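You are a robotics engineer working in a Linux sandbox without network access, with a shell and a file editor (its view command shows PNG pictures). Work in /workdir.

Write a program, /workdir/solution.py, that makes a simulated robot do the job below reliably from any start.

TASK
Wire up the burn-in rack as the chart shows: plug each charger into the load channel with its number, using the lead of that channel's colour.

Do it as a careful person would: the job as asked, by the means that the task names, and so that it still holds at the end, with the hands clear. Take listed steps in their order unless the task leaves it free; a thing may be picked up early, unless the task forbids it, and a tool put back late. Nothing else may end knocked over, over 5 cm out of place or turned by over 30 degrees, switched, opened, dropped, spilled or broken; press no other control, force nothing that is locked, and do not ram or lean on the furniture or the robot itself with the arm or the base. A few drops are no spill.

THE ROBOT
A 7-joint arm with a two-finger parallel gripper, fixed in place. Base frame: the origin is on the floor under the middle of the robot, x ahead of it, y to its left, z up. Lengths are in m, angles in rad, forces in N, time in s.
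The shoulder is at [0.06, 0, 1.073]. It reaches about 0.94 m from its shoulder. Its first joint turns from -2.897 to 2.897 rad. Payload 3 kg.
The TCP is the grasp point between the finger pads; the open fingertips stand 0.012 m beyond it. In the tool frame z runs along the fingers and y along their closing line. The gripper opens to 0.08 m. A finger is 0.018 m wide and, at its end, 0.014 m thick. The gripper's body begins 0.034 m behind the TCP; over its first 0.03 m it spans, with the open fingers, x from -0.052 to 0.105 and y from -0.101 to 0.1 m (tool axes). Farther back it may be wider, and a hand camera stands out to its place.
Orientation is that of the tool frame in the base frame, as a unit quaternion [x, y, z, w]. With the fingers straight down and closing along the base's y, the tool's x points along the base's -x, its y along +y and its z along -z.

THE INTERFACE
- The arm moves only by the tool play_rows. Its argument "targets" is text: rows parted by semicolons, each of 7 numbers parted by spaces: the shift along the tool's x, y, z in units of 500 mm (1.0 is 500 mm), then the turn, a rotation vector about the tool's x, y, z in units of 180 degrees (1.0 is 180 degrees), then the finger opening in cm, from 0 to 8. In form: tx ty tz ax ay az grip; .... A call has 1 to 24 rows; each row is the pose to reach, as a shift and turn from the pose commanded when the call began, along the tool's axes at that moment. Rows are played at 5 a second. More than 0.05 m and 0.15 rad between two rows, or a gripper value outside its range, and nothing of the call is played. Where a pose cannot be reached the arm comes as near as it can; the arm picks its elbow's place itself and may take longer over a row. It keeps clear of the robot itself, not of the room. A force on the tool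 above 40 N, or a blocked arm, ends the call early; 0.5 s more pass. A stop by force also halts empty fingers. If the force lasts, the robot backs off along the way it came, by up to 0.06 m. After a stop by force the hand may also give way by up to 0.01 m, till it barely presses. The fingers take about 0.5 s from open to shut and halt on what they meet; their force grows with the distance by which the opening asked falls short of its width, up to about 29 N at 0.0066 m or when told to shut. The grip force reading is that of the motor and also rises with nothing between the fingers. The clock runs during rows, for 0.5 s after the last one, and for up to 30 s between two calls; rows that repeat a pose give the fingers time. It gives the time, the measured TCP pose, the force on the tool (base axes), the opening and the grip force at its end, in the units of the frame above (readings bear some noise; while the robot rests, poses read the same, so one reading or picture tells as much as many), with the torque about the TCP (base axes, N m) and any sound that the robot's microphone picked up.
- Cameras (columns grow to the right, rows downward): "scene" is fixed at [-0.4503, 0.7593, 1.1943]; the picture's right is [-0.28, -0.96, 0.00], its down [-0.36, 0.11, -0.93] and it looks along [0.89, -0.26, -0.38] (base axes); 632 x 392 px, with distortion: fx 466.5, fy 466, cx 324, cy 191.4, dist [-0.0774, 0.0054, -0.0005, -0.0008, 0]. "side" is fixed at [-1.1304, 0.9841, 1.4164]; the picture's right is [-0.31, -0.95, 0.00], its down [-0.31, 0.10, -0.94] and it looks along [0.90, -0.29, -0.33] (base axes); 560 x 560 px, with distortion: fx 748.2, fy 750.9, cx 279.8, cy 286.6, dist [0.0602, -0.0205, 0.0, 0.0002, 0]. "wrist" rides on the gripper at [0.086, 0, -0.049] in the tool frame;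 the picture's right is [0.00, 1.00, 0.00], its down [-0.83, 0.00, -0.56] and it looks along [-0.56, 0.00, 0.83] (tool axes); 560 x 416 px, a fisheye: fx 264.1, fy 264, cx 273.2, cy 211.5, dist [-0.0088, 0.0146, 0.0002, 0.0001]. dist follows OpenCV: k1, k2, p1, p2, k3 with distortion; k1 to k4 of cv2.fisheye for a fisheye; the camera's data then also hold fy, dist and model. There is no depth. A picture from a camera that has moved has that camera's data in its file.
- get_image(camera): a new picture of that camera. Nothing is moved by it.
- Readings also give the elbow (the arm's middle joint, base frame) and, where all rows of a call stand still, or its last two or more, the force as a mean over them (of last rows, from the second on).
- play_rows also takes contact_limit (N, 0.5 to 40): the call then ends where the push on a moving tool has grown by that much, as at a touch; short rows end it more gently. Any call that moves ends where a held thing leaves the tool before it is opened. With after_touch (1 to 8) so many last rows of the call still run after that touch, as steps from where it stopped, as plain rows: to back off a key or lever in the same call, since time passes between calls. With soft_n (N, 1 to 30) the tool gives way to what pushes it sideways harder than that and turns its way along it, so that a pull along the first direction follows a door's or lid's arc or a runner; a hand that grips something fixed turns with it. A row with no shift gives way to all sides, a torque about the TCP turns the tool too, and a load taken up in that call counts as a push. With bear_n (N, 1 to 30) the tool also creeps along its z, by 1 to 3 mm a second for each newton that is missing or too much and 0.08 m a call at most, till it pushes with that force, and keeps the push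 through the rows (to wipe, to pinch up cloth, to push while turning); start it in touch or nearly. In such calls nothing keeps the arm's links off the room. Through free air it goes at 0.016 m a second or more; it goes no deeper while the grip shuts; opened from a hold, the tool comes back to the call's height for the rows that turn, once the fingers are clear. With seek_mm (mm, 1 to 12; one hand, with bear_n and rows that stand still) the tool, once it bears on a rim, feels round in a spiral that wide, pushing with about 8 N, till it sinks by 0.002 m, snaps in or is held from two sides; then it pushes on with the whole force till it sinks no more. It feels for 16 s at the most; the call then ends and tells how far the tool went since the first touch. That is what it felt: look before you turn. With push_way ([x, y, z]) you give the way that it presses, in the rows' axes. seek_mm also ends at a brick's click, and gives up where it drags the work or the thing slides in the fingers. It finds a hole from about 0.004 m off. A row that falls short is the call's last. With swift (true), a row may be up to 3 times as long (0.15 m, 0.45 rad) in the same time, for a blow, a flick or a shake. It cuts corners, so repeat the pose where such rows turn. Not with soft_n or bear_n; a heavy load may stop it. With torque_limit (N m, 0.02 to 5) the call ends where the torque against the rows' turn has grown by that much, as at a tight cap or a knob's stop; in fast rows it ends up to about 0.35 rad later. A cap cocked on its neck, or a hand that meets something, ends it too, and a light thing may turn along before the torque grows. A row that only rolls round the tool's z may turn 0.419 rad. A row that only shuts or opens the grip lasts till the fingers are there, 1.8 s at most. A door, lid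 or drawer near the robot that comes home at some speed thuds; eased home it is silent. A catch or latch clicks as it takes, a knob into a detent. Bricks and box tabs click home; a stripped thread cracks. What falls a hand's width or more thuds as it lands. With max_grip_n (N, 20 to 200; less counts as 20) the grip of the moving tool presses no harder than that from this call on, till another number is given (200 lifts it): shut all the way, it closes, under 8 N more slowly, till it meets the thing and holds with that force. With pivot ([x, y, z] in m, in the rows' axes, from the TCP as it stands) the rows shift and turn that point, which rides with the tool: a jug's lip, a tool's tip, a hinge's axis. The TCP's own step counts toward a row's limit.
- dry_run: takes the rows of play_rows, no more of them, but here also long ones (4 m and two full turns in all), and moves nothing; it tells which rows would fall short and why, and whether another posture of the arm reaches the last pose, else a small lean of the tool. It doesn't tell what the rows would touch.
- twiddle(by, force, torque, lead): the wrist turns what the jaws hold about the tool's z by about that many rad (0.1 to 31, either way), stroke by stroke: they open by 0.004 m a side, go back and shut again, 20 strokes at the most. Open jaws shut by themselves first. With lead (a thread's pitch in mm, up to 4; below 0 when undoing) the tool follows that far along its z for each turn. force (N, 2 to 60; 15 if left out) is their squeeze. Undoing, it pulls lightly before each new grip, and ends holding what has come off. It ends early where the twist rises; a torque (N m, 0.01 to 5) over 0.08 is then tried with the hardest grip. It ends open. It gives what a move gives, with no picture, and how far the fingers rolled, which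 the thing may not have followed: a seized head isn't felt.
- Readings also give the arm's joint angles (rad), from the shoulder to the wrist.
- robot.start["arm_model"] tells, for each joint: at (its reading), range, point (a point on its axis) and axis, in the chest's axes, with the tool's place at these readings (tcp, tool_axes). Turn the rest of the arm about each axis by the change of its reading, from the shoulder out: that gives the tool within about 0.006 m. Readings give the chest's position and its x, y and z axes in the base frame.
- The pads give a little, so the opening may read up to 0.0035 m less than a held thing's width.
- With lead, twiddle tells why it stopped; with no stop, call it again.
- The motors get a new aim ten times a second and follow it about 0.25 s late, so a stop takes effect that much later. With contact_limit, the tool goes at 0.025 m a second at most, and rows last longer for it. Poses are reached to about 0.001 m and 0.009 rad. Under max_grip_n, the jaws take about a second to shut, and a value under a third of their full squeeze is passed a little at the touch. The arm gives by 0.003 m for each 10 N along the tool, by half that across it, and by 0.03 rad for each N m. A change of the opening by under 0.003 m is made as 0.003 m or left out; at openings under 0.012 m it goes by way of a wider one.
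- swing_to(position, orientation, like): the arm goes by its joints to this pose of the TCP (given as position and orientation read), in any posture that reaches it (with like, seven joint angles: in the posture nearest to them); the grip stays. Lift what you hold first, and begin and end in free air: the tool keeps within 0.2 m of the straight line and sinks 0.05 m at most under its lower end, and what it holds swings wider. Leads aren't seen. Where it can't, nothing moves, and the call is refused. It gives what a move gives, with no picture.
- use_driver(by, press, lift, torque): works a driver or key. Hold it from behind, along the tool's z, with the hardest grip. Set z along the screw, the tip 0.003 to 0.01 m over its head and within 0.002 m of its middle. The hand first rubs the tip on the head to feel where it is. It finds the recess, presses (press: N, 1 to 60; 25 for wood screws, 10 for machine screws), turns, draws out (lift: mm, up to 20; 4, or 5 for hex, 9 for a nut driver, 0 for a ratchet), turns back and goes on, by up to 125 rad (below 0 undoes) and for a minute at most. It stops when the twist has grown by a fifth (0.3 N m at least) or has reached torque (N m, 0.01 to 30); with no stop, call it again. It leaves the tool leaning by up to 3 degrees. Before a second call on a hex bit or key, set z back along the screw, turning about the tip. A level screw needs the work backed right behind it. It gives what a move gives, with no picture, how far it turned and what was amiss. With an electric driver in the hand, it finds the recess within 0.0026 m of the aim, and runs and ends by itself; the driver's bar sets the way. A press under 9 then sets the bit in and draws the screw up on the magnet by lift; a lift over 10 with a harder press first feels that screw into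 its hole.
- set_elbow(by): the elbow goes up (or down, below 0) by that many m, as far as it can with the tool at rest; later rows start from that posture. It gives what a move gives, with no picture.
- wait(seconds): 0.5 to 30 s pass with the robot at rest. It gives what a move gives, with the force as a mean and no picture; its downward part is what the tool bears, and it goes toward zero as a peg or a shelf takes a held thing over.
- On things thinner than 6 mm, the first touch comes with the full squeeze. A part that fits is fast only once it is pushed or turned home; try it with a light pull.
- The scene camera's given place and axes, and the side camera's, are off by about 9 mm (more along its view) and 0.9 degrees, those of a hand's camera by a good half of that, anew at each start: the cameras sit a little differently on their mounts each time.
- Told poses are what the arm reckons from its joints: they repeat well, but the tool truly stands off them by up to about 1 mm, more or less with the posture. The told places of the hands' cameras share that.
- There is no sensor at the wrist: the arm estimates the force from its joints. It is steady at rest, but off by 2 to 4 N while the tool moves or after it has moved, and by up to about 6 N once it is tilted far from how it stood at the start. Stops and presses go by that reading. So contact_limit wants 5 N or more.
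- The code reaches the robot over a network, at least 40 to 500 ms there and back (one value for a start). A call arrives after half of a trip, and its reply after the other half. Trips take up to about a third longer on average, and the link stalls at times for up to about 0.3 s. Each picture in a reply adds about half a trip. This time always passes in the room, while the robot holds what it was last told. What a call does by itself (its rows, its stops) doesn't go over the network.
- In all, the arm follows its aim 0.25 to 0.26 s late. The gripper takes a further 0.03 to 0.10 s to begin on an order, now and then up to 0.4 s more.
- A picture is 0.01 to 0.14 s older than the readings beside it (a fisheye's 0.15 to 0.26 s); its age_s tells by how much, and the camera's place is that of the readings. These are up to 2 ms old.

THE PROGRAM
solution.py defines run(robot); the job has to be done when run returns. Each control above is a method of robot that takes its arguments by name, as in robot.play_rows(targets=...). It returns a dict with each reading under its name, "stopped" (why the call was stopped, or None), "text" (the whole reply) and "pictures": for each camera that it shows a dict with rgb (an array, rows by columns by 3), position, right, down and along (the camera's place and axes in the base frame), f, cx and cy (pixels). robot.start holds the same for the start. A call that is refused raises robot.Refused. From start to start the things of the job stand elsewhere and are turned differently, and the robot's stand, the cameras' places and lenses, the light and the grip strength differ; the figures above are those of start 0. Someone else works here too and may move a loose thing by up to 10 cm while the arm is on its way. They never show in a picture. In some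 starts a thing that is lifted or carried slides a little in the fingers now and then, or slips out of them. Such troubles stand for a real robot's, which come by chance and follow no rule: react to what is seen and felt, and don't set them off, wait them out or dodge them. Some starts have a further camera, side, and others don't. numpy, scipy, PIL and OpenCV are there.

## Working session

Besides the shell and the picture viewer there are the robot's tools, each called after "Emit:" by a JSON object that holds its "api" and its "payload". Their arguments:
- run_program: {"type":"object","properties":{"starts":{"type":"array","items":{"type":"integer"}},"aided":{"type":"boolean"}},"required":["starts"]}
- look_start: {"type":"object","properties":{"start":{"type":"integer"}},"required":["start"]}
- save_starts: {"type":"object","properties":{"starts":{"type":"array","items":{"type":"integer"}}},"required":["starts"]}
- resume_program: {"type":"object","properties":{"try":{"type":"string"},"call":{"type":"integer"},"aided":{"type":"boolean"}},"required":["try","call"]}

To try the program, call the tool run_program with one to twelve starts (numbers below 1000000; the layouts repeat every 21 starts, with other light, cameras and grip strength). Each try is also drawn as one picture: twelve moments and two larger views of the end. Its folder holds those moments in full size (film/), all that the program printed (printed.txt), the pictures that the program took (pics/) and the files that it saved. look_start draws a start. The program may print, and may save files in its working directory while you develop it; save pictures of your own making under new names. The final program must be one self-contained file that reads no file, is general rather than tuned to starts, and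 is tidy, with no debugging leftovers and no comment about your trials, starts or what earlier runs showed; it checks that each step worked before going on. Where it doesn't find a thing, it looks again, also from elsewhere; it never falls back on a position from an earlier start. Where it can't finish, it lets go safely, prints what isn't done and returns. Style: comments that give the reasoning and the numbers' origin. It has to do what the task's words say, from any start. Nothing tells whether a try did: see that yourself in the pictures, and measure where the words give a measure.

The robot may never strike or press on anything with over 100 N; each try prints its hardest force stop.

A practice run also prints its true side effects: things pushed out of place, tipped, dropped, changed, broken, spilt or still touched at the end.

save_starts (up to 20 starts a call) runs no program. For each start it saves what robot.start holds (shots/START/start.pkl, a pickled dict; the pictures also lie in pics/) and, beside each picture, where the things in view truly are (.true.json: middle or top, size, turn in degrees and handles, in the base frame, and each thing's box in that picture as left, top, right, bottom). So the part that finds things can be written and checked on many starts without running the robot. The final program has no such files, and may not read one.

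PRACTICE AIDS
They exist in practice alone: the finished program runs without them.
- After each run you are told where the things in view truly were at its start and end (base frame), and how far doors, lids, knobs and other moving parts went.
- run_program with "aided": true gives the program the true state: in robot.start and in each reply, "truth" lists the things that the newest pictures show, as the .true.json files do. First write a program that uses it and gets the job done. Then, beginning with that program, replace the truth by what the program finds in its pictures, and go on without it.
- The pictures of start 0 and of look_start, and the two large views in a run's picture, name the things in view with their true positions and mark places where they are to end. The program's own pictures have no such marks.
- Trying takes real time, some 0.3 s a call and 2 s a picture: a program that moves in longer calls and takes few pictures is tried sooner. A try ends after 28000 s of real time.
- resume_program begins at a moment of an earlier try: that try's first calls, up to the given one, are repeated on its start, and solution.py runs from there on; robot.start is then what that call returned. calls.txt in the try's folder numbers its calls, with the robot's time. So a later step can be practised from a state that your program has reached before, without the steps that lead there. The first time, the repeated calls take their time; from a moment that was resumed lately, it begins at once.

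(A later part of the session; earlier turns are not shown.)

```bash
cd /workdir && cat build.sh && ls src && wc -l src/* && ls runs | tail -20
```

```text
#!/bin/sh
cd /workdir; if [ "$1" = final ]; then cat src/[a-w]_*.py > solution.py; else cat src/[a-w]_*.py src/z_dev.py $1 > solution.py; fi; python3 -m py_compile solution.py && wc -l solution.py
a_head.py
b_view.py
c_leads.py
d_arm.py
e_survey.py
f_grip.py
g_push.py
h_job.py
x_probe.py
x_survey.py
z_dev.py
   89 src/a_head.py
  280 src/b_view.py
  272 src/c_leads.py
  173 src/d_arm.py
   52 src/e_survey.py
   95 src/f_grip.py
   92 src/g_push.py
  543 src/h_job.py
   13 src/x_probe.py
   11 src/x_survey.py
   86 src/z_dev.py
 1706 total
039_start128
039_start129
039_start130
039_start131
039_start132
039_start133
039_start134
039_start86
039_start96
039_start98
040_start86
041_start86
042_start86
043_start86
044_start2
044_start86
045_start86
046_start120
046_start16
046_start86
```

```bash
cd /workdir && cat src/a_head.py src/b_view.py src/c_leads.py
```

```text
"""Wire the burn-in rack: for each channel, its lead's flat plug goes into the charger and its barrel
plug into the load bank.

The hand camera first measures the rack, and with it its own mount. Then, lead by lead, the table is
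scanned, the flat plug is gripped and plugged in, and the barrel plug is picked up where that leaves it.
A plug counts as home when it has been heard to snap; at the end each one is looked at as well. A step
that fails is let go of, and the next one is planned from a new scan.

Planning is done in the bank's frame: the origin is on the table under the middle of the bank's front
face, u runs to the right (channel 1 to 8), n into the rack and h up. A heading is measured from n,
anticlockwise. Lengths are in m, angles in rad.
"""
import contextlib
import itertools
import re

import cv2
import numpy as np
from scipy.optimize import least_squares
from scipy.spatial.transform import Rotation

UP = np.array([0.0, 0.0, 1.0])
AHEAD = np.array([0.0, 1.0, 0.0])

# The chart's colours, channel 1 first, and how the bank's labels and its navy case look to the cameras.
COLOURS = ("red", "yellow", "green", "blue", "orange", "white", "purple", "black")
LABEL_RGB = np.array([(175, 45, 45), (215, 180, 35), (50, 140, 65), (45, 80, 185),
                      (215, 105, 35), (215, 215, 210), (115, 60, 165), (45, 47, 52)], float)
BANK_RGB = np.array((55.0, 80.0, 115.0))

# The rack's dimensions, triangulated from hand-camera pictures. The table's height and the chargers'
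# place behind the bank only start the search: the survey measures both.
TABLE_Z = 0.74
PITCH = 0.062
CHANNEL_U = (np.arange(8) - 3.5) * PITCH
BANK_HALF, BANK_DEPTH, BANK_TOP = 0.252, 0.07, 0.06
LABEL_HALF, LABEL_N, STRIP_H = 0.0223, (0.0026, 0.0326), (0.046, 0.055)
SOCKET_H, SOCKET_RADIUS = 0.031, 0.0025
PORT_N, PORT_H, PORT_HALF = 0.1057, 0.1112, (0.0067, 0.0027)
# The bank and the chargers as boxes (low and high corner), with room for the play between the two.
FIXTURES = np.array([[(-BANK_HALF, 0, 0), (BANK_HALF, BANK_DEPTH, BANK_TOP)], [(-0.3, 0.085, 0), (0.3, 0.35, 0.13)]])


class Trouble(Exception):
    """A step didn't work; the caller lets go and looks again."""


def wrap(angle):
    """The same angle between -pi and pi."""
    return (angle + np.pi) % (2 * np.pi) - np.pi


def level(heading):
    """The level unit vector with this heading."""
    return np.array([-np.sin(heading), np.cos(heading), 0.0])


def tool_axes(heading, tilt=0.0):
    """The tool's axes (columns) for a plug with this heading. The camera is then over the cord, and a
    positive tilt points the fingers forward, which brings the wrist nearer to the shoulder."""
    ahead = level(heading)
    down = np.array([-ahead, np.cross(UP, ahead), -UP]).T
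    return down @ Rotation.from_rotvec([0, -tilt, 0]).as_matrix()


class Frame:
    """A level frame whose second axis has the given yaw in the parent frame."""

    def __init__(self, x, y, z, yaw):
        self.origin, self.yaw = np.array([x, y, z], float), yaw
        s, c = np.sin(yaw), np.cos(yaw)
        self.axes = np.array([[s, c, 0], [-c, s, 0], [0, 0, 1]])

    def out(self, points):
        """From this frame to the parent."""
        return np.asarray(points) @ self.axes.T + self.origin

    def into(self, points):
        """From the parent to this frame."""
        return (np.asarray(points) - self.origin) @ self.axes


BASE = Frame(0, 0, 0, np.pi / 2)


def box_corners(low, high):
    return np.array(list(itertools.product(*zip(low, high))), float)


# ---------------------------------------------------------------- pictures

class View:
    """One picture, with its camera placed in a chosen frame."""

    # The hand camera's told place and axes (rows: right, down, along) in the tool frame.
    MOUNT_AT = np.array([0.086, 0.0, -0.049])
    MOUNT_AXES = np.array([[0, 1, 0], [-0.8269, 0, -0.5623], [-0.5623, 0, 0.8269]])

    def __init__(self, picture, opening=None, mount=np.zeros(6)):
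        """opening is the fingers', for a picture of the hand camera."""
        self.picture, self.opening = picture, opening
        self.rgb = picture["rgb"]
        self.told_axes = np.array([picture["right"], picture["down"], picture["along"]], float)
        self.told_at = np.array(picture["position"], float)
        self.place(BASE, mount)
        self.clear = self.clear_pixels()

    def place(self, frame, mount):
        """Put the camera into a frame; mount is its true shift and turn from the told pose."""
        self.at = frame.into(self.told_at + mount[:3] @ self.told_axes)
        self.axes = Rotation.from_rotvec(mount[3:]).as_matrix().T @ self.told_axes @ frame.axes
        return self

    def project(self, points):
        """Pixels of points; those that the lens doesn't cover land far outside the picture."""
        p, k = self.picture, self.picture["dist"]
        x, y, z = np.moveaxis((np.asarray(points) - self.at) @ self.axes.T, -1, 0)
        if p["model"] == "fisheye":
            r = np.maximum(np.hypot(x, y), 1e-9)
            t = np.arctan2(r, z)
            t2 = t * t
            scale = np.where(t < 1.5, t * (1 + t2 * (k[0] + t2 * (k[1] + t2 * (k[2] + t2 * k[3])))), 9) / r
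        else:
            z = np.maximum(z, 1e-3)
            r2 = (x * x + y * y) / z ** 2
            scale = np.where(r2 < 1.2, 1 + r2 * (k[0] + r2 * k[1]), 9) / z
        return np.stack([p["cx"] + p["f"] * scale * x, p["cy"] + p["fy"] * scale * y], -1)

    def tool_pose(self):
        """The TCP and the tool's axes in the base frame. The camera's told pose has finer digits than
        the plain readings."""
        axes = Rotation.from_matrix(self.told_axes.T @ self.MOUNT_AXES).as_matrix()
        return self.told_at - axes @ self.MOUNT_AT, axes

    def clear_pixels(self):
        """Where the picture shows the room, not the hand or the fisheye's black corners."""
        clear = np.ones(self.rgb.shape[:2], np.uint8)
        if self.opening is None:
            return clear
        p = self.picture
        rows, cols = np.indices(clear.shape)
        clear[np.hypot(cols - p["cx"], rows - p["cy"]) > 1.04 * p["f"]] = 0
        tcp, axes = self.tool_pose()
        y = self.opening / 2
        # A finger and its linkage in the tool frame, as large as they stand in the picture; then the palm's edge.
        parts = [box_corners((-0.011, y - 0.001, -0.016), (0.010, y + 0.016, 0.0135)),
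                 np.r_[box_corners((-0.011, y, -0.016), (0.011, y + 0.017, -0.008)),
                       box_corners((-0.012, y + 0.006, -0.036), (0.016, y + 0.034, -0.030))]]
        for part, side in itertools.product(parts, (1, -1)):
            outline = self.project(tcp + part * (1, side, 1) @ axes.T).astype(np.int32)
            cv2.fillConvexPoly(clear, cv2.convexHull(outline), 0)
        palm = np.array([(0.032, y, -0.032) for y in np.linspace(-0.11, 0.11, 15)])
        edge = self.project(tcp + palm @ axes.T)
        cv2.fillPoly(clear, [np.r_[edge, [(2000, 2000), (-2000, 2000)]].astype(np.int32)], 0)
        return clear

    def sample(self, points):
        """The picture's colours at a two-dimensional array of points, and which of them are in view."""
        q = self.project(points).astype(np.float32)
        return (cv2.remap(self.rgb, q, None, cv2.INTER_LINEAR, borderMode=cv2.BORDER_REPLICATE),
                cv2.remap(self.clear, q, None, cv2.INTER_NEAREST) > 0)


def plane(us, ns, hs):
    """A grid of points; one of the three coordinates is a single number."""
    return np.squeeze(np.stack(np.meshgrid(us, ns, hs), -1))


def chroma(rgb):
    """Two colour ratios and the brightness, as logarithms: shade then changes the last alone."""
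    r, g, b = np.moveaxis(np.log(np.asarray(rgb, np.float32) + 12), -1, 0)
    return np.stack([r - g, b - (r + g) / 2, (r + g + b) / 3], -1)


def likeness(features, rgb):
    """0 to 1; the widths cover the cameras' colour casts and exposures."""
    return np.exp(-0.5 * (((features - chroma(rgb)) / np.float32([0.25, 0.3, 0.55])) ** 2).sum(-1))


# ---------------------------------------------------------------- finding the rack

def spot_bank(view):
    """Search a picture for the row of eight labels on navy. Gives a score (up to 8) and a rough frame."""
    cell = 0.005
    ticks = np.arange(-1.1, 1.1, cell)
    rgb, seen = view.place(BASE, np.zeros(6)).sample(plane(ticks, ticks, TABLE_Z + BANK_TOP))
    features = chroma(rgb)
    labels = [cv2.blur(likeness(features, c) * seen, (4, 4)) for c in LABEL_RGB]
    navy = cv2.blur(likeness(features, BANK_RGB) * seen, (2, 2))
    yaws = np.radians(np.arange(0, 360, 1.5))
    right, ahead = np.c_[np.sin(yaws), -np.cos(yaws)], np.c_[np.cos(yaws), np.sin(yaws)]
    best = (0.0, None)
    for k in (0, 1, 2, 4, 6):  # the colours that stand out from a grey room seed the search
        seeds = np.argwhere(labels[k] > 0.35)[:, ::-1]
        if not len(seeds):
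            continue
        seeds = seeds[::len(seeds) // 1500 + 1]

        def at(image, u, n):
            q = np.clip(np.rint(seeds[:, None] + (u * right + n * ahead) / cell).astype(int), 0, len(ticks) - 1)
            return image[q[..., 1], q[..., 0]]

        score = sum(at(labels[c], u, 0) * (0.4 + 0.3 * at(navy, u + PITCH / 2, 0.01) + 0.3 * at(navy, u, 0.032))
                    for c, u in enumerate(CHANNEL_U - CHANNEL_U[k]))
        i, j = np.unravel_index(score.argmax(), score.shape)
        if score[i, j] > best[0]:
            x, y = ticks[seeds[i]] - CHANNEL_U[k] * right[j] - np.mean(LABEL_N) * ahead[j]
            best = (score[i, j], Frame(x, y, TABLE_Z, wrap(yaws[j])))
    return best


def rack_outlines():
    """Short pieces (two ends each) of the edges of the labels, strips, sockets and ports; with each,
    from how far it can be measured, and whether it is on a charger."""
    def quad(corners, count):
        corners = np.array(corners)
        return [(a + (b - a) * t, a + (b - a) * (t + 0.01)) for a, b in zip(corners, np.roll(corners, 1, 0))
                for t in np.linspace(0.2, 0.8, count)]

    ring = ((-1, 0), (1, 0), (1, 1), (-1, 1))
    pieces, ranges, on_charger = [], [], []
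    for u in CHANNEL_U:
        label = quad([(u + s * LABEL_HALF, LABEL_N[i], BANK_TOP) for s, i in ring], 4)
        strip = quad([(u + s * LABEL_HALF, 0, STRIP_H[i]) for s, i in ring], 4)
        socket = [[(u + SOCKET_RADIUS * np.cos(b), 0, SOCKET_H + SOCKET_RADIUS * np.sin(b)) for b in (a, a + 0.01)]
                  for a in np.arange(8) * np.pi / 4]
        port = quad([(u + s * PORT_HALF[0], 0, PORT_H + (2 * i - 1) * PORT_HALF[1]) for s, i in ring], 3)
        for group, limit in ((label, 0.3), (strip, 0.25), (socket, 0.16), (port, 0.3)):
            pieces += group
            ranges += [limit] * len(group)
            on_charger += [group is port] * len(group)
    return np.array(pieces), np.array(ranges), np.array(on_charger)


def find_edges(view, pieces, reach):
    """The strongest edge within reach (px) across each piece: found or not, its pixel and its normal."""
    start, end = np.moveaxis(view.project(pieces), 1, 0)
    normal = (end - start)[:, ::-1] * (-1, 1)
    normal /= np.linalg.norm(normal, axis=1)[:, None] + 1e-12
    steps = np.arange(-reach - 0.5, reach + 0.51, 0.25)
    line = (start[:, None] + normal[:, None] * steps[:, None]).astype(np.float32)
    profile = cv2.remap(cv2.GaussianBlur(view.rgb.astype(np.float32), (0, 0), 0.6), line, None, cv2.INTER_LINEAR)
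    slope = np.linalg.norm(profile[:, 4:] - profile[:, :-4], axis=-1)
    peak = slope.argmax(1)
    found = (peak > 0) & (peak < slope.shape[1] - 1) & (slope.max(1) > 6)
    found &= cv2.remap(view.clear, line, None, cv2.INTER_NEAREST).all(1)
    weight = np.clip(slope - 0.7 * slope.max(1)[:, None], 0, None)
    offset = weight @ steps[2:-2] / (weight.sum(1) + 1e-9)
    return found, start + normal * offset[:, None], normal


def patch_scores(match, seen, size, surround):
    """By how much a box of this size (cells) stands out from its surround, all over a match map."""
    outer = tuple(s + 2 * surround for s in size)
    inside, around = cv2.blur(match, size), cv2.blur(match, outer)
    share = np.prod(size) / np.prod(outer)
    return (inside - around) / (1 - share) * (cv2.blur(seen.astype(np.float32), outer) > 0.97)


class Rack:
    """The hand camera's true mount, the frame of the bank as it was surveyed, and within that frame the
    chargers and the bank as it stands now. Views at several headings and tilts tell the mount's error
    from the rack's place."""

    # One sigma of each unknown, and 0 for one that is held: the mount as the robot's data give it, the rest loose.
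    SURVEYING = np.r_[[0.004] * 3, [0.007] * 3, 0.05, 0.05, 0.01, 0.2, 0.02, 0.01, 0.005, 0.02, np.zeros(4)]
    FOLLOWING = np.r_[np.zeros(14), 0.02, 0.02, 0, 0.05]

    def __init__(self, rough):
        self.start = np.r_[np.zeros(6), rough.origin, rough.yaw, 0, PORT_N, 0, np.pi / 2, 0, 0, 0, np.pi / 2]
        self.adopt(self.start)

    def adopt(self, values):
        """values: the mount's shift and turn; then x, y, z and yaw of the frame, the chargers and the bank."""
        self.values, self.mount = values, values[:6]
        self.frame, self.chargers, self.bank = (Frame(*part) for part in values[6:].reshape(3, 4))

    def placed(self, points, on_charger):
        """Points of the bank's and the chargers' models in the frame."""
        return np.where(on_charger, self.chargers.out(points).T, self.bank.out(points).T).T

    def solve(self, views, sightings, noise, spread):
        """sightings, per view: model points, on a charger or not, their pixels, the measured directions.
        Gives what each then misses by (px)."""
        free, values = spread > 0, self.values.copy()

        def misses(unknowns):
            values[free] = unknowns
            self.adopt(values)
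            out = [(unknowns - self.start[free]) / spread[free] * noise]
            for view, (points, on_charger, pixels, normals) in zip(views, sightings):
                shown = view.place(self.frame, self.mount).project(self.placed(points, on_charger))
                out.append(((shown - pixels) * normals).sum(1))
            return np.concatenate(out)

        fit = least_squares(misses, values[free], loss="cauchy", f_scale=noise, x_scale=spread[free])
        return abs(misses(fit.x))[free.sum():]

    def port_scores(self, view, us):
        """A grid on the chargers' faces, in steps of 0.5 mm, and how like a port's middle each point is."""
        grid = self.chargers.out(plane(us, 0, PORT_H + np.arange(-20, 21) * 0.0005).swapaxes(0, 1))
        image, seen = view.sample(grid)
        return grid, patch_scores(-chroma(image)[..., 2], seen, (27, 11), 4)

    def find_row(self, views):
        """The chargers stand up to half a pitch to one side of the bank, so one port alone can't tell
        which it is: slide all eight along together."""
        us, shifts = np.arange(-0.35, 0.35, 0.0005), np.arange(-0.06, 0.06, 0.001)
        scores = np.max([self.port_scores(view, us)[1].max(0) for view in views], 0)
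< truncated lines 310-392 >
...ch=0.0, roll=0.0):
        self.channel, self.kind, self.at = channel, kind, np.array(at, float)
        self.heading, self.pitch, self.roll, self.misfit = heading, pitch, roll, 0.0

    @property
    def axes(self):
        """Rows, before the roll: along, to the left, up."""
        ahead = level(self.heading)
        along = ahead * np.cos(self.pitch) + UP * np.sin(self.pitch)
        left = np.array([-ahead[1], ahead[0], 0])
        return np.array([along, left, UP * np.cos(self.pitch) - ahead * np.sin(self.pitch)])

    @property
    def section(self):
        """The corners of the body's cross-section (left, up), less their rounding."""
        s, c = np.sin(self.roll), np.cos(self.roll)
        half = np.array([WIDTH[self.kind], HEIGHT[self.kind]]) / 2 - 0.0004
        return box_corners(-half, half) @ [[c, s], [-s, c]]

    def parts(self):
        """Corner points of the body, of the sleeve with a stub of cord, and of the metal."""
        w, t = METAL_WIDTH[self.kind] / 2, HEIGHT[self.kind] / 2
        section = self.section + np.sign(self.section) * (0.0004, 0)
        # The lower edges lie in shade; a white plug's sides are as dull as the table nearly to the top.
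        section[:, 1] = np.maximum(section[:, 1], t - 0.0015 if self.channel == WHITE else 0.001 - t)
        body = np.array([(along, *corner) for along in (-BODY_HALF, BODY_HALF) for corner in section])
        sleeve = np.r_[box_corners((-BODY_HALF, -0.003, -0.002), (-BODY_HALF, 0.003, 0.002)),
                       box_corners((-0.034, -0.0018, -0.001), (-0.034, 0.0018, 0.001))]
        metal = box_corners((BODY_HALF, -w, -0.003), (BODY_HALF + METAL, w, 0.003))
        return [self.at + part @ self.axes for part in (body, sleeve, metal)]


class Sheet:
    """A picture redrawn on the table's plane in 1 mm cells, each with the lead whose colour it has."""

    CELL, H = 0.001, 0.005
    # The part of the plane that is looked at: the table's front and both sides of the bank.
    LOW, HIGH = np.array([-0.5, -0.27]), np.array([0.5, 0.16])

    def __init__(self, view, middle, reach):
        self.eye, self.middle = view.at, middle
        self.low = np.clip(middle[:2] - reach, self.LOW, self.HIGH - 0.1)
        high = np.clip(middle[:2] + reach, self.LOW + 0.1, self.HIGH)
        grid = plane(np.arange(self.low[0], high[0], self.CELL), np.arange(self.low[1], high[1], self.CELL), self.H)
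        self.grid = grid[..., :2].astype(np.float32)
        rgb, seen = view.sample(grid)
        for box in FIXTURES:
            box = box_corners(*box + np.array([[-0.004], [0.004]]) * (1, 1, 0))
            box[:, 2] = np.minimum(box[:, 2], self.eye[2] - 0.02)
            hidden = cv2.convexHull(self.cells(self.cast(box)).astype(np.int32))
            seen &= cv2.fillConvexPoly(np.ones(seen.shape, np.uint8), hidden, 0) > 0
        self.label, self.share = self.classify(*self.over_table(rgb, seen))
        # The shadow at the foot of a fixture is as dark as the black lead.
        for low, high in FIXTURES:
            foot = ((grid > low - 0.016) & (grid < high + 0.016)).all(-1) & (self.label == BLACK)
            self.label[foot], self.share[foot] = UNSEEN, 0
        self.owners = np.where((self.share > 0.5) | (self.label == UNSEEN), self.label, BARE).astype(np.uint8)

    def over_table(self, rgb, seen):
        """Each cell's colour as a multiple of the bare table's around it, and which cells are table."""
        def spread(image, cells):
            small = cv2.resize(image, None, fx=0.25, fy=0.25, interpolation=cv2.INTER_AREA)
            return cv2.resize(cv2.GaussianBlur(small, (0, 0), cells / 4), seen.shape[::-1])

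        rgb = cv2.GaussianBlur(rgb.astype(np.float32), (0, 0), 0.6) + 1
        table = np.median(rgb[seen][::7], 0) if seen.any() else np.float32(100)
        for limit, cells in ((0.45, 36), (0.3, 16)):
            odd = np.uint8(abs(np.log(rgb / table)).max(-1) > limit)
            weight = np.float32(seen & (cv2.dilate(odd * seen, disc(11)) == 0)) + np.float32(1e-4)
            table = spread(rgb * weight[..., None], cells) / spread(weight, cells)[..., None]
        # Toward the table's rim, an odd patch wider than two plugs side by side is the floor or the tray;
        # what isn't in view may be part of it.
        rim = (self.grid[..., 1] < -0.19) | (abs(self.grid[..., 0]) > 0.38)
        patches = np.pad(odd | ~seen, 40, constant_values=1)
        floor = cv2.morphologyEx(patches, cv2.MORPH_OPEN, np.ones((41, 41), np.uint8))[40:-40, 40:-40]
        return rgb / table, seen & ~(rim & (cv2.dilate(floor * seen, disc(15)) > 0))

    @staticmethod
    def classify(ratio, seen):
        """For each cell the likeliest lead, and how much of the cell that lead fills (0 to 1)."""
        light = ratio.mean(-1)
        tint = (ratio - light[..., None]) / (light[..., None] + 0.1)
        hues = np.float32(list(HUES.values()))
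        hues = (hues - hues.mean(1)[:, None]) / (hues.mean(1)[:, None] + 0.1)
        size = np.linalg.norm(hues, axis=1)
        along = tint @ (hues / size[:, None]).T
        best = along.argmax(-1)
        label = np.uint8(list(HUES))[best]
        share = np.clip((along.max(-1) / size[best] - 0.45) / 0.4 + 0.5, 0, 1)
        # White is 1.8 times as bright as the table. Black is 0.25 to 0.55 times as bright, and its gloss
        # is a little redder than the table; shadows keep the table's tint and mostly stay above 0.6.
        dark = light - 2 * np.clip(ratio[..., 0] - ratio[..., 1], 0, 0.05)
        for grey, fill in ((WHITE, (light - 1.3) / 0.4 + 0.5), (BLACK, (0.56 - dark) / 0.2 + 0.5)):
            wins = (share < 0.5) & (fill > share)
            label[wins], share[wins] = grey, np.minimum(fill, 1)[wins]
        label[share <= 0], label[~seen] = BARE, UNSEEN
        return label, share.astype(np.float32)

    def cast(self, points):
        """Where points appear on the sheet."""
        span = points - self.eye
        return (self.eye + span * ((self.H - self.eye[2]) / span[..., 2])[..., None])[..., :2]

    def cells(self, points):
        """Column and row of points of the sheet."""
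        return (np.asarray(points)[..., :2] - self.low) / self.CELL

    def lookup(self, image, points, outside):
        """A map's values at points; outside stands for those beyond the sheet."""
        q = self.cells(points).astype(np.float32).reshape(1, -1, 2)
        return cv2.remap(image, q, None, cv2.INTER_NEAREST, borderValue=outside).reshape(np.shape(points)[:-1])

    def evidence(self, channel):
        """How much of each cell is this lead's, and whether that is known: another lead may hide it.
        Dark cells count as known, since most of them are shadows."""
        return self.share * (self.label == channel), np.isin(self.owners, (channel, BARE, BLACK))

    def outside(self, plug, grid):
        """The distance of cells from the plug's outline (negative inside), and from its metal's."""
        gaps = []
        for part in plug.parts():
            hull = cv2.convexHull(self.cast(part).astype(np.float32))[:, 0]
            normals = (np.roll(hull, -1, 0) - hull)[:, ::-1] * np.float32([1, -1])
            normals /= np.linalg.norm(normals, axis=1)[:, None] + 1e-12
            gaps.append((grid @ normals.T - (hull * normals).sum(1)).max(-1))
        return np.minimum(gaps[0], gaps[1]), gaps[2]

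    def candidates(self, channel, kinds):
        """Rough poses of either plug on each patch of the colour that is thicker than a cord."""
        share, known = self.evidence(channel)
        vote = cv2.blur((2 * share - 1) * known, (2, 2)).astype(np.float32)
        vote = cv2.copyMakeBorder(vote, 80, 80, 80, 80, cv2.BORDER_CONSTANT, value=0)
        _, _, stats, middles = cv2.connectedComponentsWithStats(np.uint8(cv2.blur(share, (9, 9)) > 0.75))
        offsets = plane(np.arange(-20, 21), np.arange(-20, 21), 0)[..., :2] * 2 * self.CELL
        found = []
        for i in np.argsort(-stats[1:, 4])[:4] + 1:
            if not 12 < stats[i, 4] < 2000:  # a speck, or more than four plugs' area
                continue
            col, row = np.rint(middles[i]).astype(int)
            window = vote[row + 16:row + 145:2, col + 16:col + 145:2]
            for kind in kinds:
                middle, scores = np.r_[self.grid[row, col], HEIGHT[kind] / 2], []
                headings = np.arange(30) * 2 * np.pi / 30
                for heading in headings:
                    gap = self.outside(Plug(channel, kind, middle, heading), middle[:2] + offsets)[0]
                    template = np.interp(gap, (-0.001, 0.001, 0.003, 0.004), (1, -0.5, -0.5, 0))
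                    scores.append(cv2.matchTemplate(window, np.float32(template), cv2.TM_CCORR) / abs(template).sum())
                scores = np.array(scores)
                for _ in range(2):  # a patch can be two plugs that touch
                    j, y, x = np.unravel_index(scores.argmax(), scores.shape)
                    if scores[j, y, x] > 0.4:
                        found.append(Plug(channel, kind, middle + np.array([x - 12, y - 12, 0]) * 2 * self.CELL,
                                          headings[j]))
                    scores[:, max(y - 4, 0):y + 5, max(x - 4, 0):x + 5] = -1
        return found

    def fits(self, channel, kinds=(FLAT, BARREL)):
        """Every plug that a patch of this lead's colour could be, each with its misfit."""
        return [fit_plug([self], rough) for rough in self.candidates(channel, kinds)]

    def trace(self, plug, length):
        """Points 3 mm apart along the cord behind a plug, each with its heading toward the plug. Where
        another lead lies over the cord, the trace goes straight on."""
        share = cv2.GaussianBlur(self.evidence(plug.channel)[0], (0, 0), 1.5)
        at, heading = plug.at - level(plug.heading) * (BODY_HALF + SLEEVE), plug.heading
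        turns, trail, lost = np.linspace(-0.6, 0.6, 25), [], 0
        while len(trail) * 0.003 < length and lost < 5:
            rays = np.array([at - np.outer(np.arange(3, 13) * 0.001, level(heading + turn)) for turn in turns])
            heading += 0.6 * turns[(self.lookup(share, rays, 0).mean(1) - 0.15 * abs(turns)).argmax()]
            at = at - 0.003 * level(heading)
            lost = lost + 1 if self.lookup(self.owners, at, UNSEEN) in (BARE, UNSEEN) else 0
            trail.append((at, heading))
        return trail[:len(trail) - lost]

    def cord_points(self, channel):
        """Points all along the middle of a lead, each with both headings of the lead there."""
        own = cv2.GaussianBlur(np.float32(self.owners == channel), (0, 0), 1.5)
        slope_n, slope_u = np.gradient(own)
        sine, cosine = (cv2.blur(image, (15, 15)) for image in (2 * slope_u * slope_n, slope_u ** 2 - slope_n ** 2))
        cells = np.argwhere((own > 0.6) & (own > cv2.dilate(own, disc(5)) - 0.05))[::8]
        return [(np.r_[self.grid[row, col], 0], np.arctan2(sine[row, col], cosine[row, col]) / 2 + turn)
                for row, col in cells for turn in (0, np.pi)]

    def clutter(self, plug=None):
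        """What lies on each cell, apart from the given plug: nothing (0), a CORD or a LUMP."""
        owners = self.owners.copy()
        if plug:
            owners[np.minimum(*self.outside(plug, self.grid)) < 0.002] = BARE
        bodies = sum(cv2.morphologyEx(np.uint8(owners == channel), cv2.MORPH_OPEN, disc(8)) for channel in range(8))
        # Near a plug's body even thin things stand high: they are its sleeve or its metal.
        return np.uint8(owners < BARE) * (CORD + (cv2.dilate(bodies, disc(19)) > 0)).astype(np.uint8)


def fit_plug(sheets, rough):
    """Fit the plug's outline to the sheets. Two sheets from different places also give its height and
    pitch, for it may rest on a cord. The misfit is the wrong area as a share of the outline's."""
    samples = []
    for sheet in sheets:
        share, known = sheet.evidence(rough.channel)
        col, row = np.rint(sheet.cells(rough.at)).astype(int)
        window = np.s_[max(row - 48, 0):max(row + 49, 0), max(col - 48, 0):max(col + 49, 0)]
        gap, metal_gap = sheet.outside(rough, sheet.grid[window])
        # The cord tells front from back, so the lane ahead of the plug counts too.
        reverse = Plug(rough.channel, rough.kind, rough.at, rough.heading + np.pi)
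        near = (gap < 0.005) | (sheet.outside(reverse, sheet.grid[window])[0] < 0.002)
        # The metal often mirrors something as bright as the white lead; a flat blade can also look black.
        if rough.channel == WHITE or (rough.channel, rough.kind) == (BLACK, FLAT):
            near &= (metal_gap > 0) | (gap < -0.002)
        if len(sheets) > 1:  # the cord behind the sleeve bends up or down, which isn't the plug's pitch
            near &= (sheet.grid[window] - sheet.cast(rough.at)) @ level(rough.heading)[:2] > -0.022
        near &= known[window]
        samples.append((sheet.grid[window][near], share[window][near]))
    # Steps in u, n and heading; in height and pitch; in roll. Its cord can hold a barrel plug on edge.
    steps = np.array([0.001, 0.001, 0.04, 0.001, 0.04, 0.15])
    free = np.array([True] * 3 + [len(sheets) > 1] * 2 + [rough.kind == BARREL])

    def posed(x):
        change = np.zeros(6)
        change[free] = x * steps[free]
        plug = Plug(rough.channel, rough.kind, rough.at + (*change[:2], 0), wrap(rough.heading + change[2]),
                    change[4], change[5] + 0.3 * free[5])
        plug.at[2] = plug.section[:, 1].max() + 0.0004 + max(change[3], -0.001)
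        return plug

    def fills(x):
        return [np.clip(0.5 - sheet.outside(posed(x), grid)[0] / 0.0025, 0, 1)
                for sheet, (grid, _) in zip(sheets, samples)]

    def misses(x):
        return np.concatenate([fill - share for fill, (_, share) in zip(fills(x), samples)] + [0.3 * x])

    x = least_squares(lambda y: misses(y - 10), np.full(free.sum(), 10.0), diff_step=0.005, max_nfev=12,
                      xtol=1e-3).x - 10
    plug = posed(x)
    wrong, shown = (misses(x)[:-len(x)] ** 2).sum(), sum(fill.sum() for fill in fills(x))
    whole = len(sheets) * (2 * BODY_HALF * WIDTH[plug.kind] + 0.00005) / Sheet.CELL ** 2
    plug.misfit = (wrong + 0.7 * max(whole - shown, 0)) / max(shown, whole)
    return plug


def best_pair(fits, cost=lambda plug: plug.misfit):
    """A lead's plugs by kind: of these fits, at most one of each kind and one to a patch, with the least
    cost in all. A plug that is left out counts as 0.3: with a third of its area wrong, a fit is no plug."""
    choices = [[None] + [plug for plug in fits if plug.kind == kind] for kind in (FLAT, BARREL)]
    best = min((pair for pair in itertools.product(*choices)
                if None in pair or np.linalg.norm(pair[0].at - pair[1].at) > 0.011),
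               key=lambda pair: sum(cost(plug) if plug else 0.3 for plug in pair))
    return {plug.kind: plug for plug in best if plug}
```

```bash
cd /workdir && sed -n 215,280p src/b_view.py; sed -n 1,30p src/c_leads.py; cat src/d_arm.py src/e_survey.py
```

```text
    def find_row(self, views):
        """The chargers stand up to half a pitch to one side of the bank, so one port alone can't tell
        which it is: slide all eight along together."""
        us, shifts = np.arange(-0.35, 0.35, 0.0005), np.arange(-0.06, 0.06, 0.001)
        scores = np.max([self.port_scores(view, us)[1].max(0) for view in views], 0)
        values = self.values.copy()
        values[10] += shifts[np.interp(CHANNEL_U + shifts[:, None], us, scores).sum(1).argmax()]
        self.adopt(values)

    def middles(self, view, ports):
        """Sightings of the middles of the labels (and ports), searched for within 2 cm of the model."""
        view.place(self.frame, self.mount)
        points, on_charger, pixels = [], [], []
        for u, rgb in zip(CHANNEL_U, LABEL_RGB):
            label = np.array([u, np.mean(LABEL_N), BANK_TOP])
            grid = self.bank.out(label + plane(np.arange(-45, 46), np.arange(-38, 39), 0) * 0.001)
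            image, seen = view.sample(grid)
            searches = [(label, False, 0.2, grid, patch_scores(likeness(chroma(image), rgb), seen, (45, 31), 3))]
            if ports:
                searches.append(((u, 0, PORT_H), True, 0.4, *self.port_scores(view, u + np.arange(-50, 51) * 0.0005)))
            for middle, is_port, least, grid, scores in searches:
                if scores.max() > least:
                    points.append(middle)
                    on_charger.append(is_port)
                    pixels.append(view.project(grid.reshape(-1, 3)[scores.argmax()]))
        twice = np.repeat(np.arange(len(points)), 2)
        return (np.reshape(points, (-1, 3))[twice], np.array(on_charger, bool)[twice],
                np.reshape(pixels, (-1, 2))[twice], np.tile(np.eye(2), (len(points), 1)))

    def fit_edges(self, views, spread):
        """Gives for each edge that was found its miss (px), and whether it is on a charger."""
        pieces, ranges, on_charger = rack_outlines()
        for reach in (3, 2, 1.5, 1.5):
            placed, sightings = self.placed(pieces, on_charger), []
            for view in views:
                found, pixels, normals = find_edges(view, placed, reach)
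                found &= np.linalg.norm(placed[:, 0] - view.at, axis=1) < ranges
                sightings.append((pieces[found, 0], on_charger[found], pixels[found], normals[found]))
            misses = self.solve(views, sightings, 0.5, spread)
        return misses, np.concatenate([sighting[1] for sighting in sightings])

    def fit(self, views):
        """Middles first, then edges. True if the model sits on the pictures: most edges within a third of a
        pixel, and each port's twelve found once or more."""
        self.solve(views, [self.middles(view, False) for view in views], 2.0, self.SURVEYING)
        self.find_row(views)
        for _ in range(2):
            self.solve(views, [self.middles(view, True) for view in views], 2.0, self.SURVEYING)
        misses, on_charger = self.fit_edges(views, self.SURVEYING)
        return np.median(misses) < 0.35 and on_charger.sum() > 100

    def follow(self, view):
        """The bank stands loose on the table, and a long push slides it back by some millimetres. Its labels
        show that, but one that is half hidden misleads: so the edges are fitted from the labels and from
        several slides, and the fit that meets the most of them is kept, if that is more than one channel
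        has (40)."""
        before, fits = self.values, []
        self.solve([view], [self.middles(view, False)], 2.0, self.FOLLOWING)
        for start in [self.values] + [before + np.r_[np.zeros(15), slide, 0, 0] for slide in (0, 0.0035, 0.007)]:
            self.adopt(start)
            fits.append(((self.fit_edges([view], self.FOLLOWING)[0] < 0.6).sum(), self.values))
        met, values = max(fits, key=lambda fit: fit[0])
        self.adopt(values if met > 50 else before)


# ---------------------------------------------------------------- finding the leads

FLAT, BARREL = 0, 1
KINDS = ("flat", "barrel")
WHITE, BLACK, BARE, UNSEEN = 5, 7, 8, 9
CORD, LUMP = 1, 2
# Measured in hand-camera pictures: a plug's body is 28 mm long, with 10 mm of metal in front and a 10 mm
# sleeve behind. Pairs of values are for the flat and the barrel plug.
BODY_HALF, METAL, SLEEVE = 0.014, 0.010, 0.010
WIDTH, HEIGHT, METAL_WIDTH = (0.016, 0.011), (0.009, 0.011), (0.013, 0.004)
# The six hues as multiples of the table's colour beside them, which takes out cast and exposure.
HUES = {0: (1.47, 0.50, 0.44), 1: (1.86, 1.44, 0.34), 2: (0.52, 1.08, 0.63),
        3: (0.49, 0.73, 1.37), 4: (1.85, 0.94, 0.41), 6: (1.02, 0.62, 1.24)}


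def disc(size):
    return cv2.getStructuringElement(cv2.MORPH_ELLIPSE, (size, size))


class Plug:
    """A plug's pose: the middle of its body, its heading, its pitch (tip up is positive) and its roll."""

    def __init__(self, channel, kind, at, heading, pitch=0.0, roll=0.0):
        self.channel, self.kind, self.at = channel, kind, np.array(at, float)
        self.heading, self.pitch, self.roll, self.misfit = heading, pitch, roll, 0.0

    @property
    def axes(self):
        """Rows, before the roll: along, to the left, up."""
        ahead = level(self.heading)
# ---------------------------------------------------------------- the arm

# Of the arm's 0.719 m: as far as it works with ease, and as far as it may go. A push is commanded up to
# 8 mm beyond where the hand is, and that must not carry the elbow past straight.
EASY_STRETCH, FULL_STRETCH = 0.69, 0.705
# High over the table's front, where a swing has its 0.2 m of room.
OVERVIEW = (0.0, -0.15, 0.31)
# As dry_run shows, the robot keeps its arm off a column at about x -0.17, y 0.2 of the base frame. A forearm
# that starts behind it can only get to the table the other way round, by these places.
ROUND_THE_BACK = ((-0.36, 0.0, 1.2), (-0.2, -0.35, 1.1), (0.45, 0.1, 1.1))


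class Arm:
    """Moves and pictures in the bank's frame."""

    def __init__(self, robot):
        self.robot, self.reading = robot, robot.start
        self.frame, self.mount = BASE, np.zeros(6)
        self.grip = 0.08
        self.sounds = []
        model = robot.start["arm_model"]
        self.shoulder = np.array(robot.start["chest position"]) + model["point"][0]
        self.wrist_range = model["range"][6]
        self.precise = None

    def base_pose(self):
        """The TCP and the tool's axes in the base frame; from the last picture, if nothing has moved since."""
        if self.precise is not None:
            return self.precise
        return np.array(self.reading["position"]), Rotation.from_quat(self.reading["orientation"]).as_matrix()

    @property
    def at(self):
        return self.frame.into(self.base_pose()[0])

    @property
    def axes(self):
        return self.frame.axes.T @ self.base_pose()[1]

    @property
    def tilt(self):
        return np.arctan2(-self.axes[2, 0], -self.axes[2, 2])

    @property
    def heading(self):
        """With as many full turns as the last joint's reading shows."""
        across = self.axes[:, 1]
        near = self.azimuth(self.at) - self.reading["joint angles"][6]
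        return near + wrap(np.arctan2(-across[1], -across[0]) - near)

    @property
    def width(self):
        return self.reading["grip_width"]

    @property
    def force(self):
        """On the tool; the mean at rest, where the reading has one."""
        return np.array(self.reading.get("mean force") or self.reading["wrist_force"]) @ self.frame.axes

    def azimuth(self, at):
        """The heading from the shoulder to a point. The last joint reads about azimuth less heading."""
        u, n, _ = at - self.frame.into(self.shoulder)
        return np.arctan2(-u, n)

    def heading_range(self, at, margin=0.3):
        """The headings over a point that keep the last joint this far from its ends."""
        return self.azimuth(at) - self.wrist_range[1] + margin, self.azimuth(at) - self.wrist_range[0] - margin

    def unwound(self, at, heading):
        """The heading with the number of full turns that suits the last joint."""
        middle = np.mean(self.heading_range(at))
        return middle + wrap(heading - middle)

    def stretch(self, at, heading, tilt):
        """How far the wrist's centre would be from the shoulder; 0.719 is the arm's whole length. That
        centre lies 0.2068 behind the TCP and 0.088 off the tool's axis (from the arm's model)."""
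        axis = tool_axes(heading, tilt)[:, 2]
        span = self.frame.into(self.shoulder) - (np.asarray(at) - 0.2068 * axis)
        along = span @ axis
        return np.hypot(np.linalg.norm(span - along * axis) - 0.088, along)

    def listen(self, reply):
        """A plug snaps as it goes home and pops as it comes out."""
        self.sounds += re.findall("snap|pop", " ".join(re.findall("^heard.*", reply["text"], re.MULTILINE)))
        return reply

    def note(self, reply):
        self.reading, self.precise = self.listen(reply), None

    def play(self, poses, **options):
        """Play (place, axes, opening) rows. They are reckoned from the measured pose, so playing the
        same pose again takes out what is left of an error."""
        at, axes = self.at, self.axes
        rows = [np.r_[(p - at) @ axes / 0.5, Rotation.from_matrix(axes.T @ r).as_rotvec() / np.pi, grip * 100]
                for p, r, grip in poses]
        self.note(self.robot.play_rows(targets=";".join(" ".join("%.5f" % v for v in row) for row in rows), **options))
        return not self.reading["stopped"]

    def move(self, *stations, step=0.04, hold=0, grip=None, **options):
        """Go through (place, heading, tilt) stations in straight lines, in rows a little under the limits of
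        0.05 m and 0.15 rad; hold repeats the last row. False if it was stopped."""
        self.grip = self.grip if grip is None else grip
        last, poses = np.r_[self.at, self.heading, self.tilt], []
        for at, heading, tilt in stations:
            goal = np.r_[at, heading, tilt]
            count = int(max(np.linalg.norm((goal - last)[:3]) / step, np.linalg.norm((goal - last)[3:]) / 0.125)) + 1
            poses += [(p[:3], tool_axes(*p[3:]), self.grip) for p in np.linspace(last, goal, count + 1)[1:]]
            last = goal
        poses += poses[-1:] * hold
        return all(self.play(poses[i:i + 24], **options) for i in range(0, len(poses), 24))

    def shift(self, by, rows=1, hold=0, grip=None, **options):
        """Move by a vector without turning."""
        self.grip = self.grip if grip is None else grip
        return self.play([(self.at + np.asarray(by) * min(i / rows, 1), self.axes, self.grip)
                          for i in range(1, rows + hold + 1)], **options)

    def swing(self, at, tilt=0.0, upright=True):
        """Go by the joints to a place in free air, unless no way is found. In the upright posture the first
        joint points at the place, and the third and fifth are straight."""
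        x, y, z = self.frame.out(at)
        like = np.array(self.robot.start["joint angles"]) * (0, 1, 0, 1, 0, 1, 0)
        like[[0, 6]] = np.arctan2(y, x), self.azimuth(at)
        orientation = Rotation.from_matrix(self.frame.axes @ tool_axes(0.0, tilt)).as_quat().tolist()
        with contextlib.suppress(self.robot.Refused):
            self.note(self.robot.swing_to(position=[x, y, z], orientation=orientation,
                                          **({"like": like.tolist()} if upright else {})))

    def come_to(self, at, tilt=0.0):
        """Get to a place in free air from any start: by a swing, else straight, else round the robot's back."""
        start, (at, heading, tilt) = (self.at, self.heading, self.tilt), self.within_reach(at, 0.0, tilt)
        self.swing(at, tilt)
        with contextlib.suppress(self.robot.Refused):
            self.move((at, heading, tilt))
        if np.linalg.norm(self.at - at) > 0.1:
            self.move(start)
            self.shift(np.array([-0.06, 0, 0]) @ self.frame.axes, rows=2)
            for waypoint in ROUND_THE_BACK:
                self.swing(self.frame.into(waypoint), upright=waypoint[0] > 0)
            self.swing(at, tilt)

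    def unwind(self):
        """Straight moves can wind the first and third joints against each other till the arm meets the
        robot's body, or leave the elbow past straight (0.47). A swing undoes both."""
        joints = self.reading["joint angles"]
        if abs(joints[2]) > 0.5 or joints[3] < 0.5:
            self.move((self.at * (1, 1, 0) + UP * OVERVIEW[2], self.heading, self.tilt))
            with contextlib.suppress(self.robot.Refused):
                self.move((OVERVIEW, 0.0, 0.0))
            self.swing(OVERVIEW)

    def look(self):
        """A picture from the hand camera, placed in the frame."""
        picture = self.listen(self.robot.get_image(camera="wrist"))["pictures"]["wrist"]
        view = View(picture, self.width, self.mount).place(self.frame, self.mount)
        self.precise = view.tool_pose()
        return view

    def within_reach(self, at, heading, tilt):
        """The station, brought toward the shoulder and into the last joint's range as far as need be."""
        at = np.array(at, float)
        inward = (self.frame.into(self.shoulder) - at) * (1, 1, 0)
        while self.stretch(at, heading, tilt) > EASY_STRETCH:
            at += 0.01 * inward / np.linalg.norm(inward)
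        return at, np.clip(self.unwound(at, heading), *self.heading_range(at)), tilt

    def view_from(self, at, heading=0.0, tilt=0.0):
        """A picture from there, or from as near to there as the arm reaches. It is taken at rest, since
        the hand camera's pictures are up to 0.26 s old."""
        self.move(self.within_reach(at, heading, tilt), hold=2)
        return self.look()


# ---------------------------------------------------------------- the survey

# Place, heading and tilt of the survey's pictures. The turned ones show the camera's sideways error,
# the tilted ones its error in height; the hand stays at least 4 cm off the rack in all of them.
SURVEY = (((-0.2, -0.08, 0.18), 0.0, 0.1), ((-0.13, 0.02, 0.15), 0.0, 0.45), ((-0.08, -0.06, 0.15), 0.9, 0.0),
          ((0.0, -0.08, 0.2), 0.0, -0.3), ((0.0, -0.06, 0.08), 0.0, 0.0), ((0.08, -0.06, 0.15), -0.9, 0.0),
          ((0.13, 0.02, 0.15), 0.0, 0.45), ((0.2, -0.08, 0.18), 0.0, 0.0))
# From the robot's middle: near enough to swing round it, and higher than the rack.
LOOKOUT, LOOKOUT_TILT = (0.0, 0.42, 0.4), 0.35


def approach_bank(arm, rough):
    """Look down at where the bank is thought to be, till the hand camera agrees. Gives its frame or None."""
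    for _ in range(3):
        arm.frame = rough
        arm.come_to(OVERVIEW)
        score, found = spot_bank(arm.view_from(OVERVIEW))
        if score < 1.5:
            return None
        if np.linalg.norm(found.origin - rough.origin) < 0.05 and abs(wrap(found.yaw - rough.yaw)) < 0.2:
            return found
        rough = found
    return None


def bank_guesses(arm):
    """Rough frames of the bank: from the start's pictures, then from a sweep of the hand round the robot."""
    spots = [spot_bank(View(picture)) for picture in arm.robot.start["pictures"].values()]
    yield from (frame for score, frame in sorted(spots, key=lambda spot: -spot[0]) if score > 1.0)
    for yaw in (0.8, 0.0, -0.8, -1.6, 1.6):
        arm.frame = Frame(0, 0, TABLE_Z, yaw)
        arm.come_to(LOOKOUT, LOOKOUT_TILT)
        score, frame = spot_bank(arm.view_from(LOOKOUT, 0.0, LOOKOUT_TILT))
        if score > 1.0:
            yield frame


def survey(arm):
    """Find the rack and measure it. Afterwards the arm works in the bank's frame."""
    for guess in bank_guesses(arm):
        rough = approach_bank(arm, guess)
        if rough is None:
            continue
        arm.frame, rack = rough, Rack(rough)
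        views = [arm.view_from(*station) for station in SURVEY]
        if rack.fit(views):
            arm.frame, arm.mount = rack.frame, rack.mount
            return rack
        arm.move((OVERVIEW, 0, 0))
    raise Trouble("the rack wasn't found")
```

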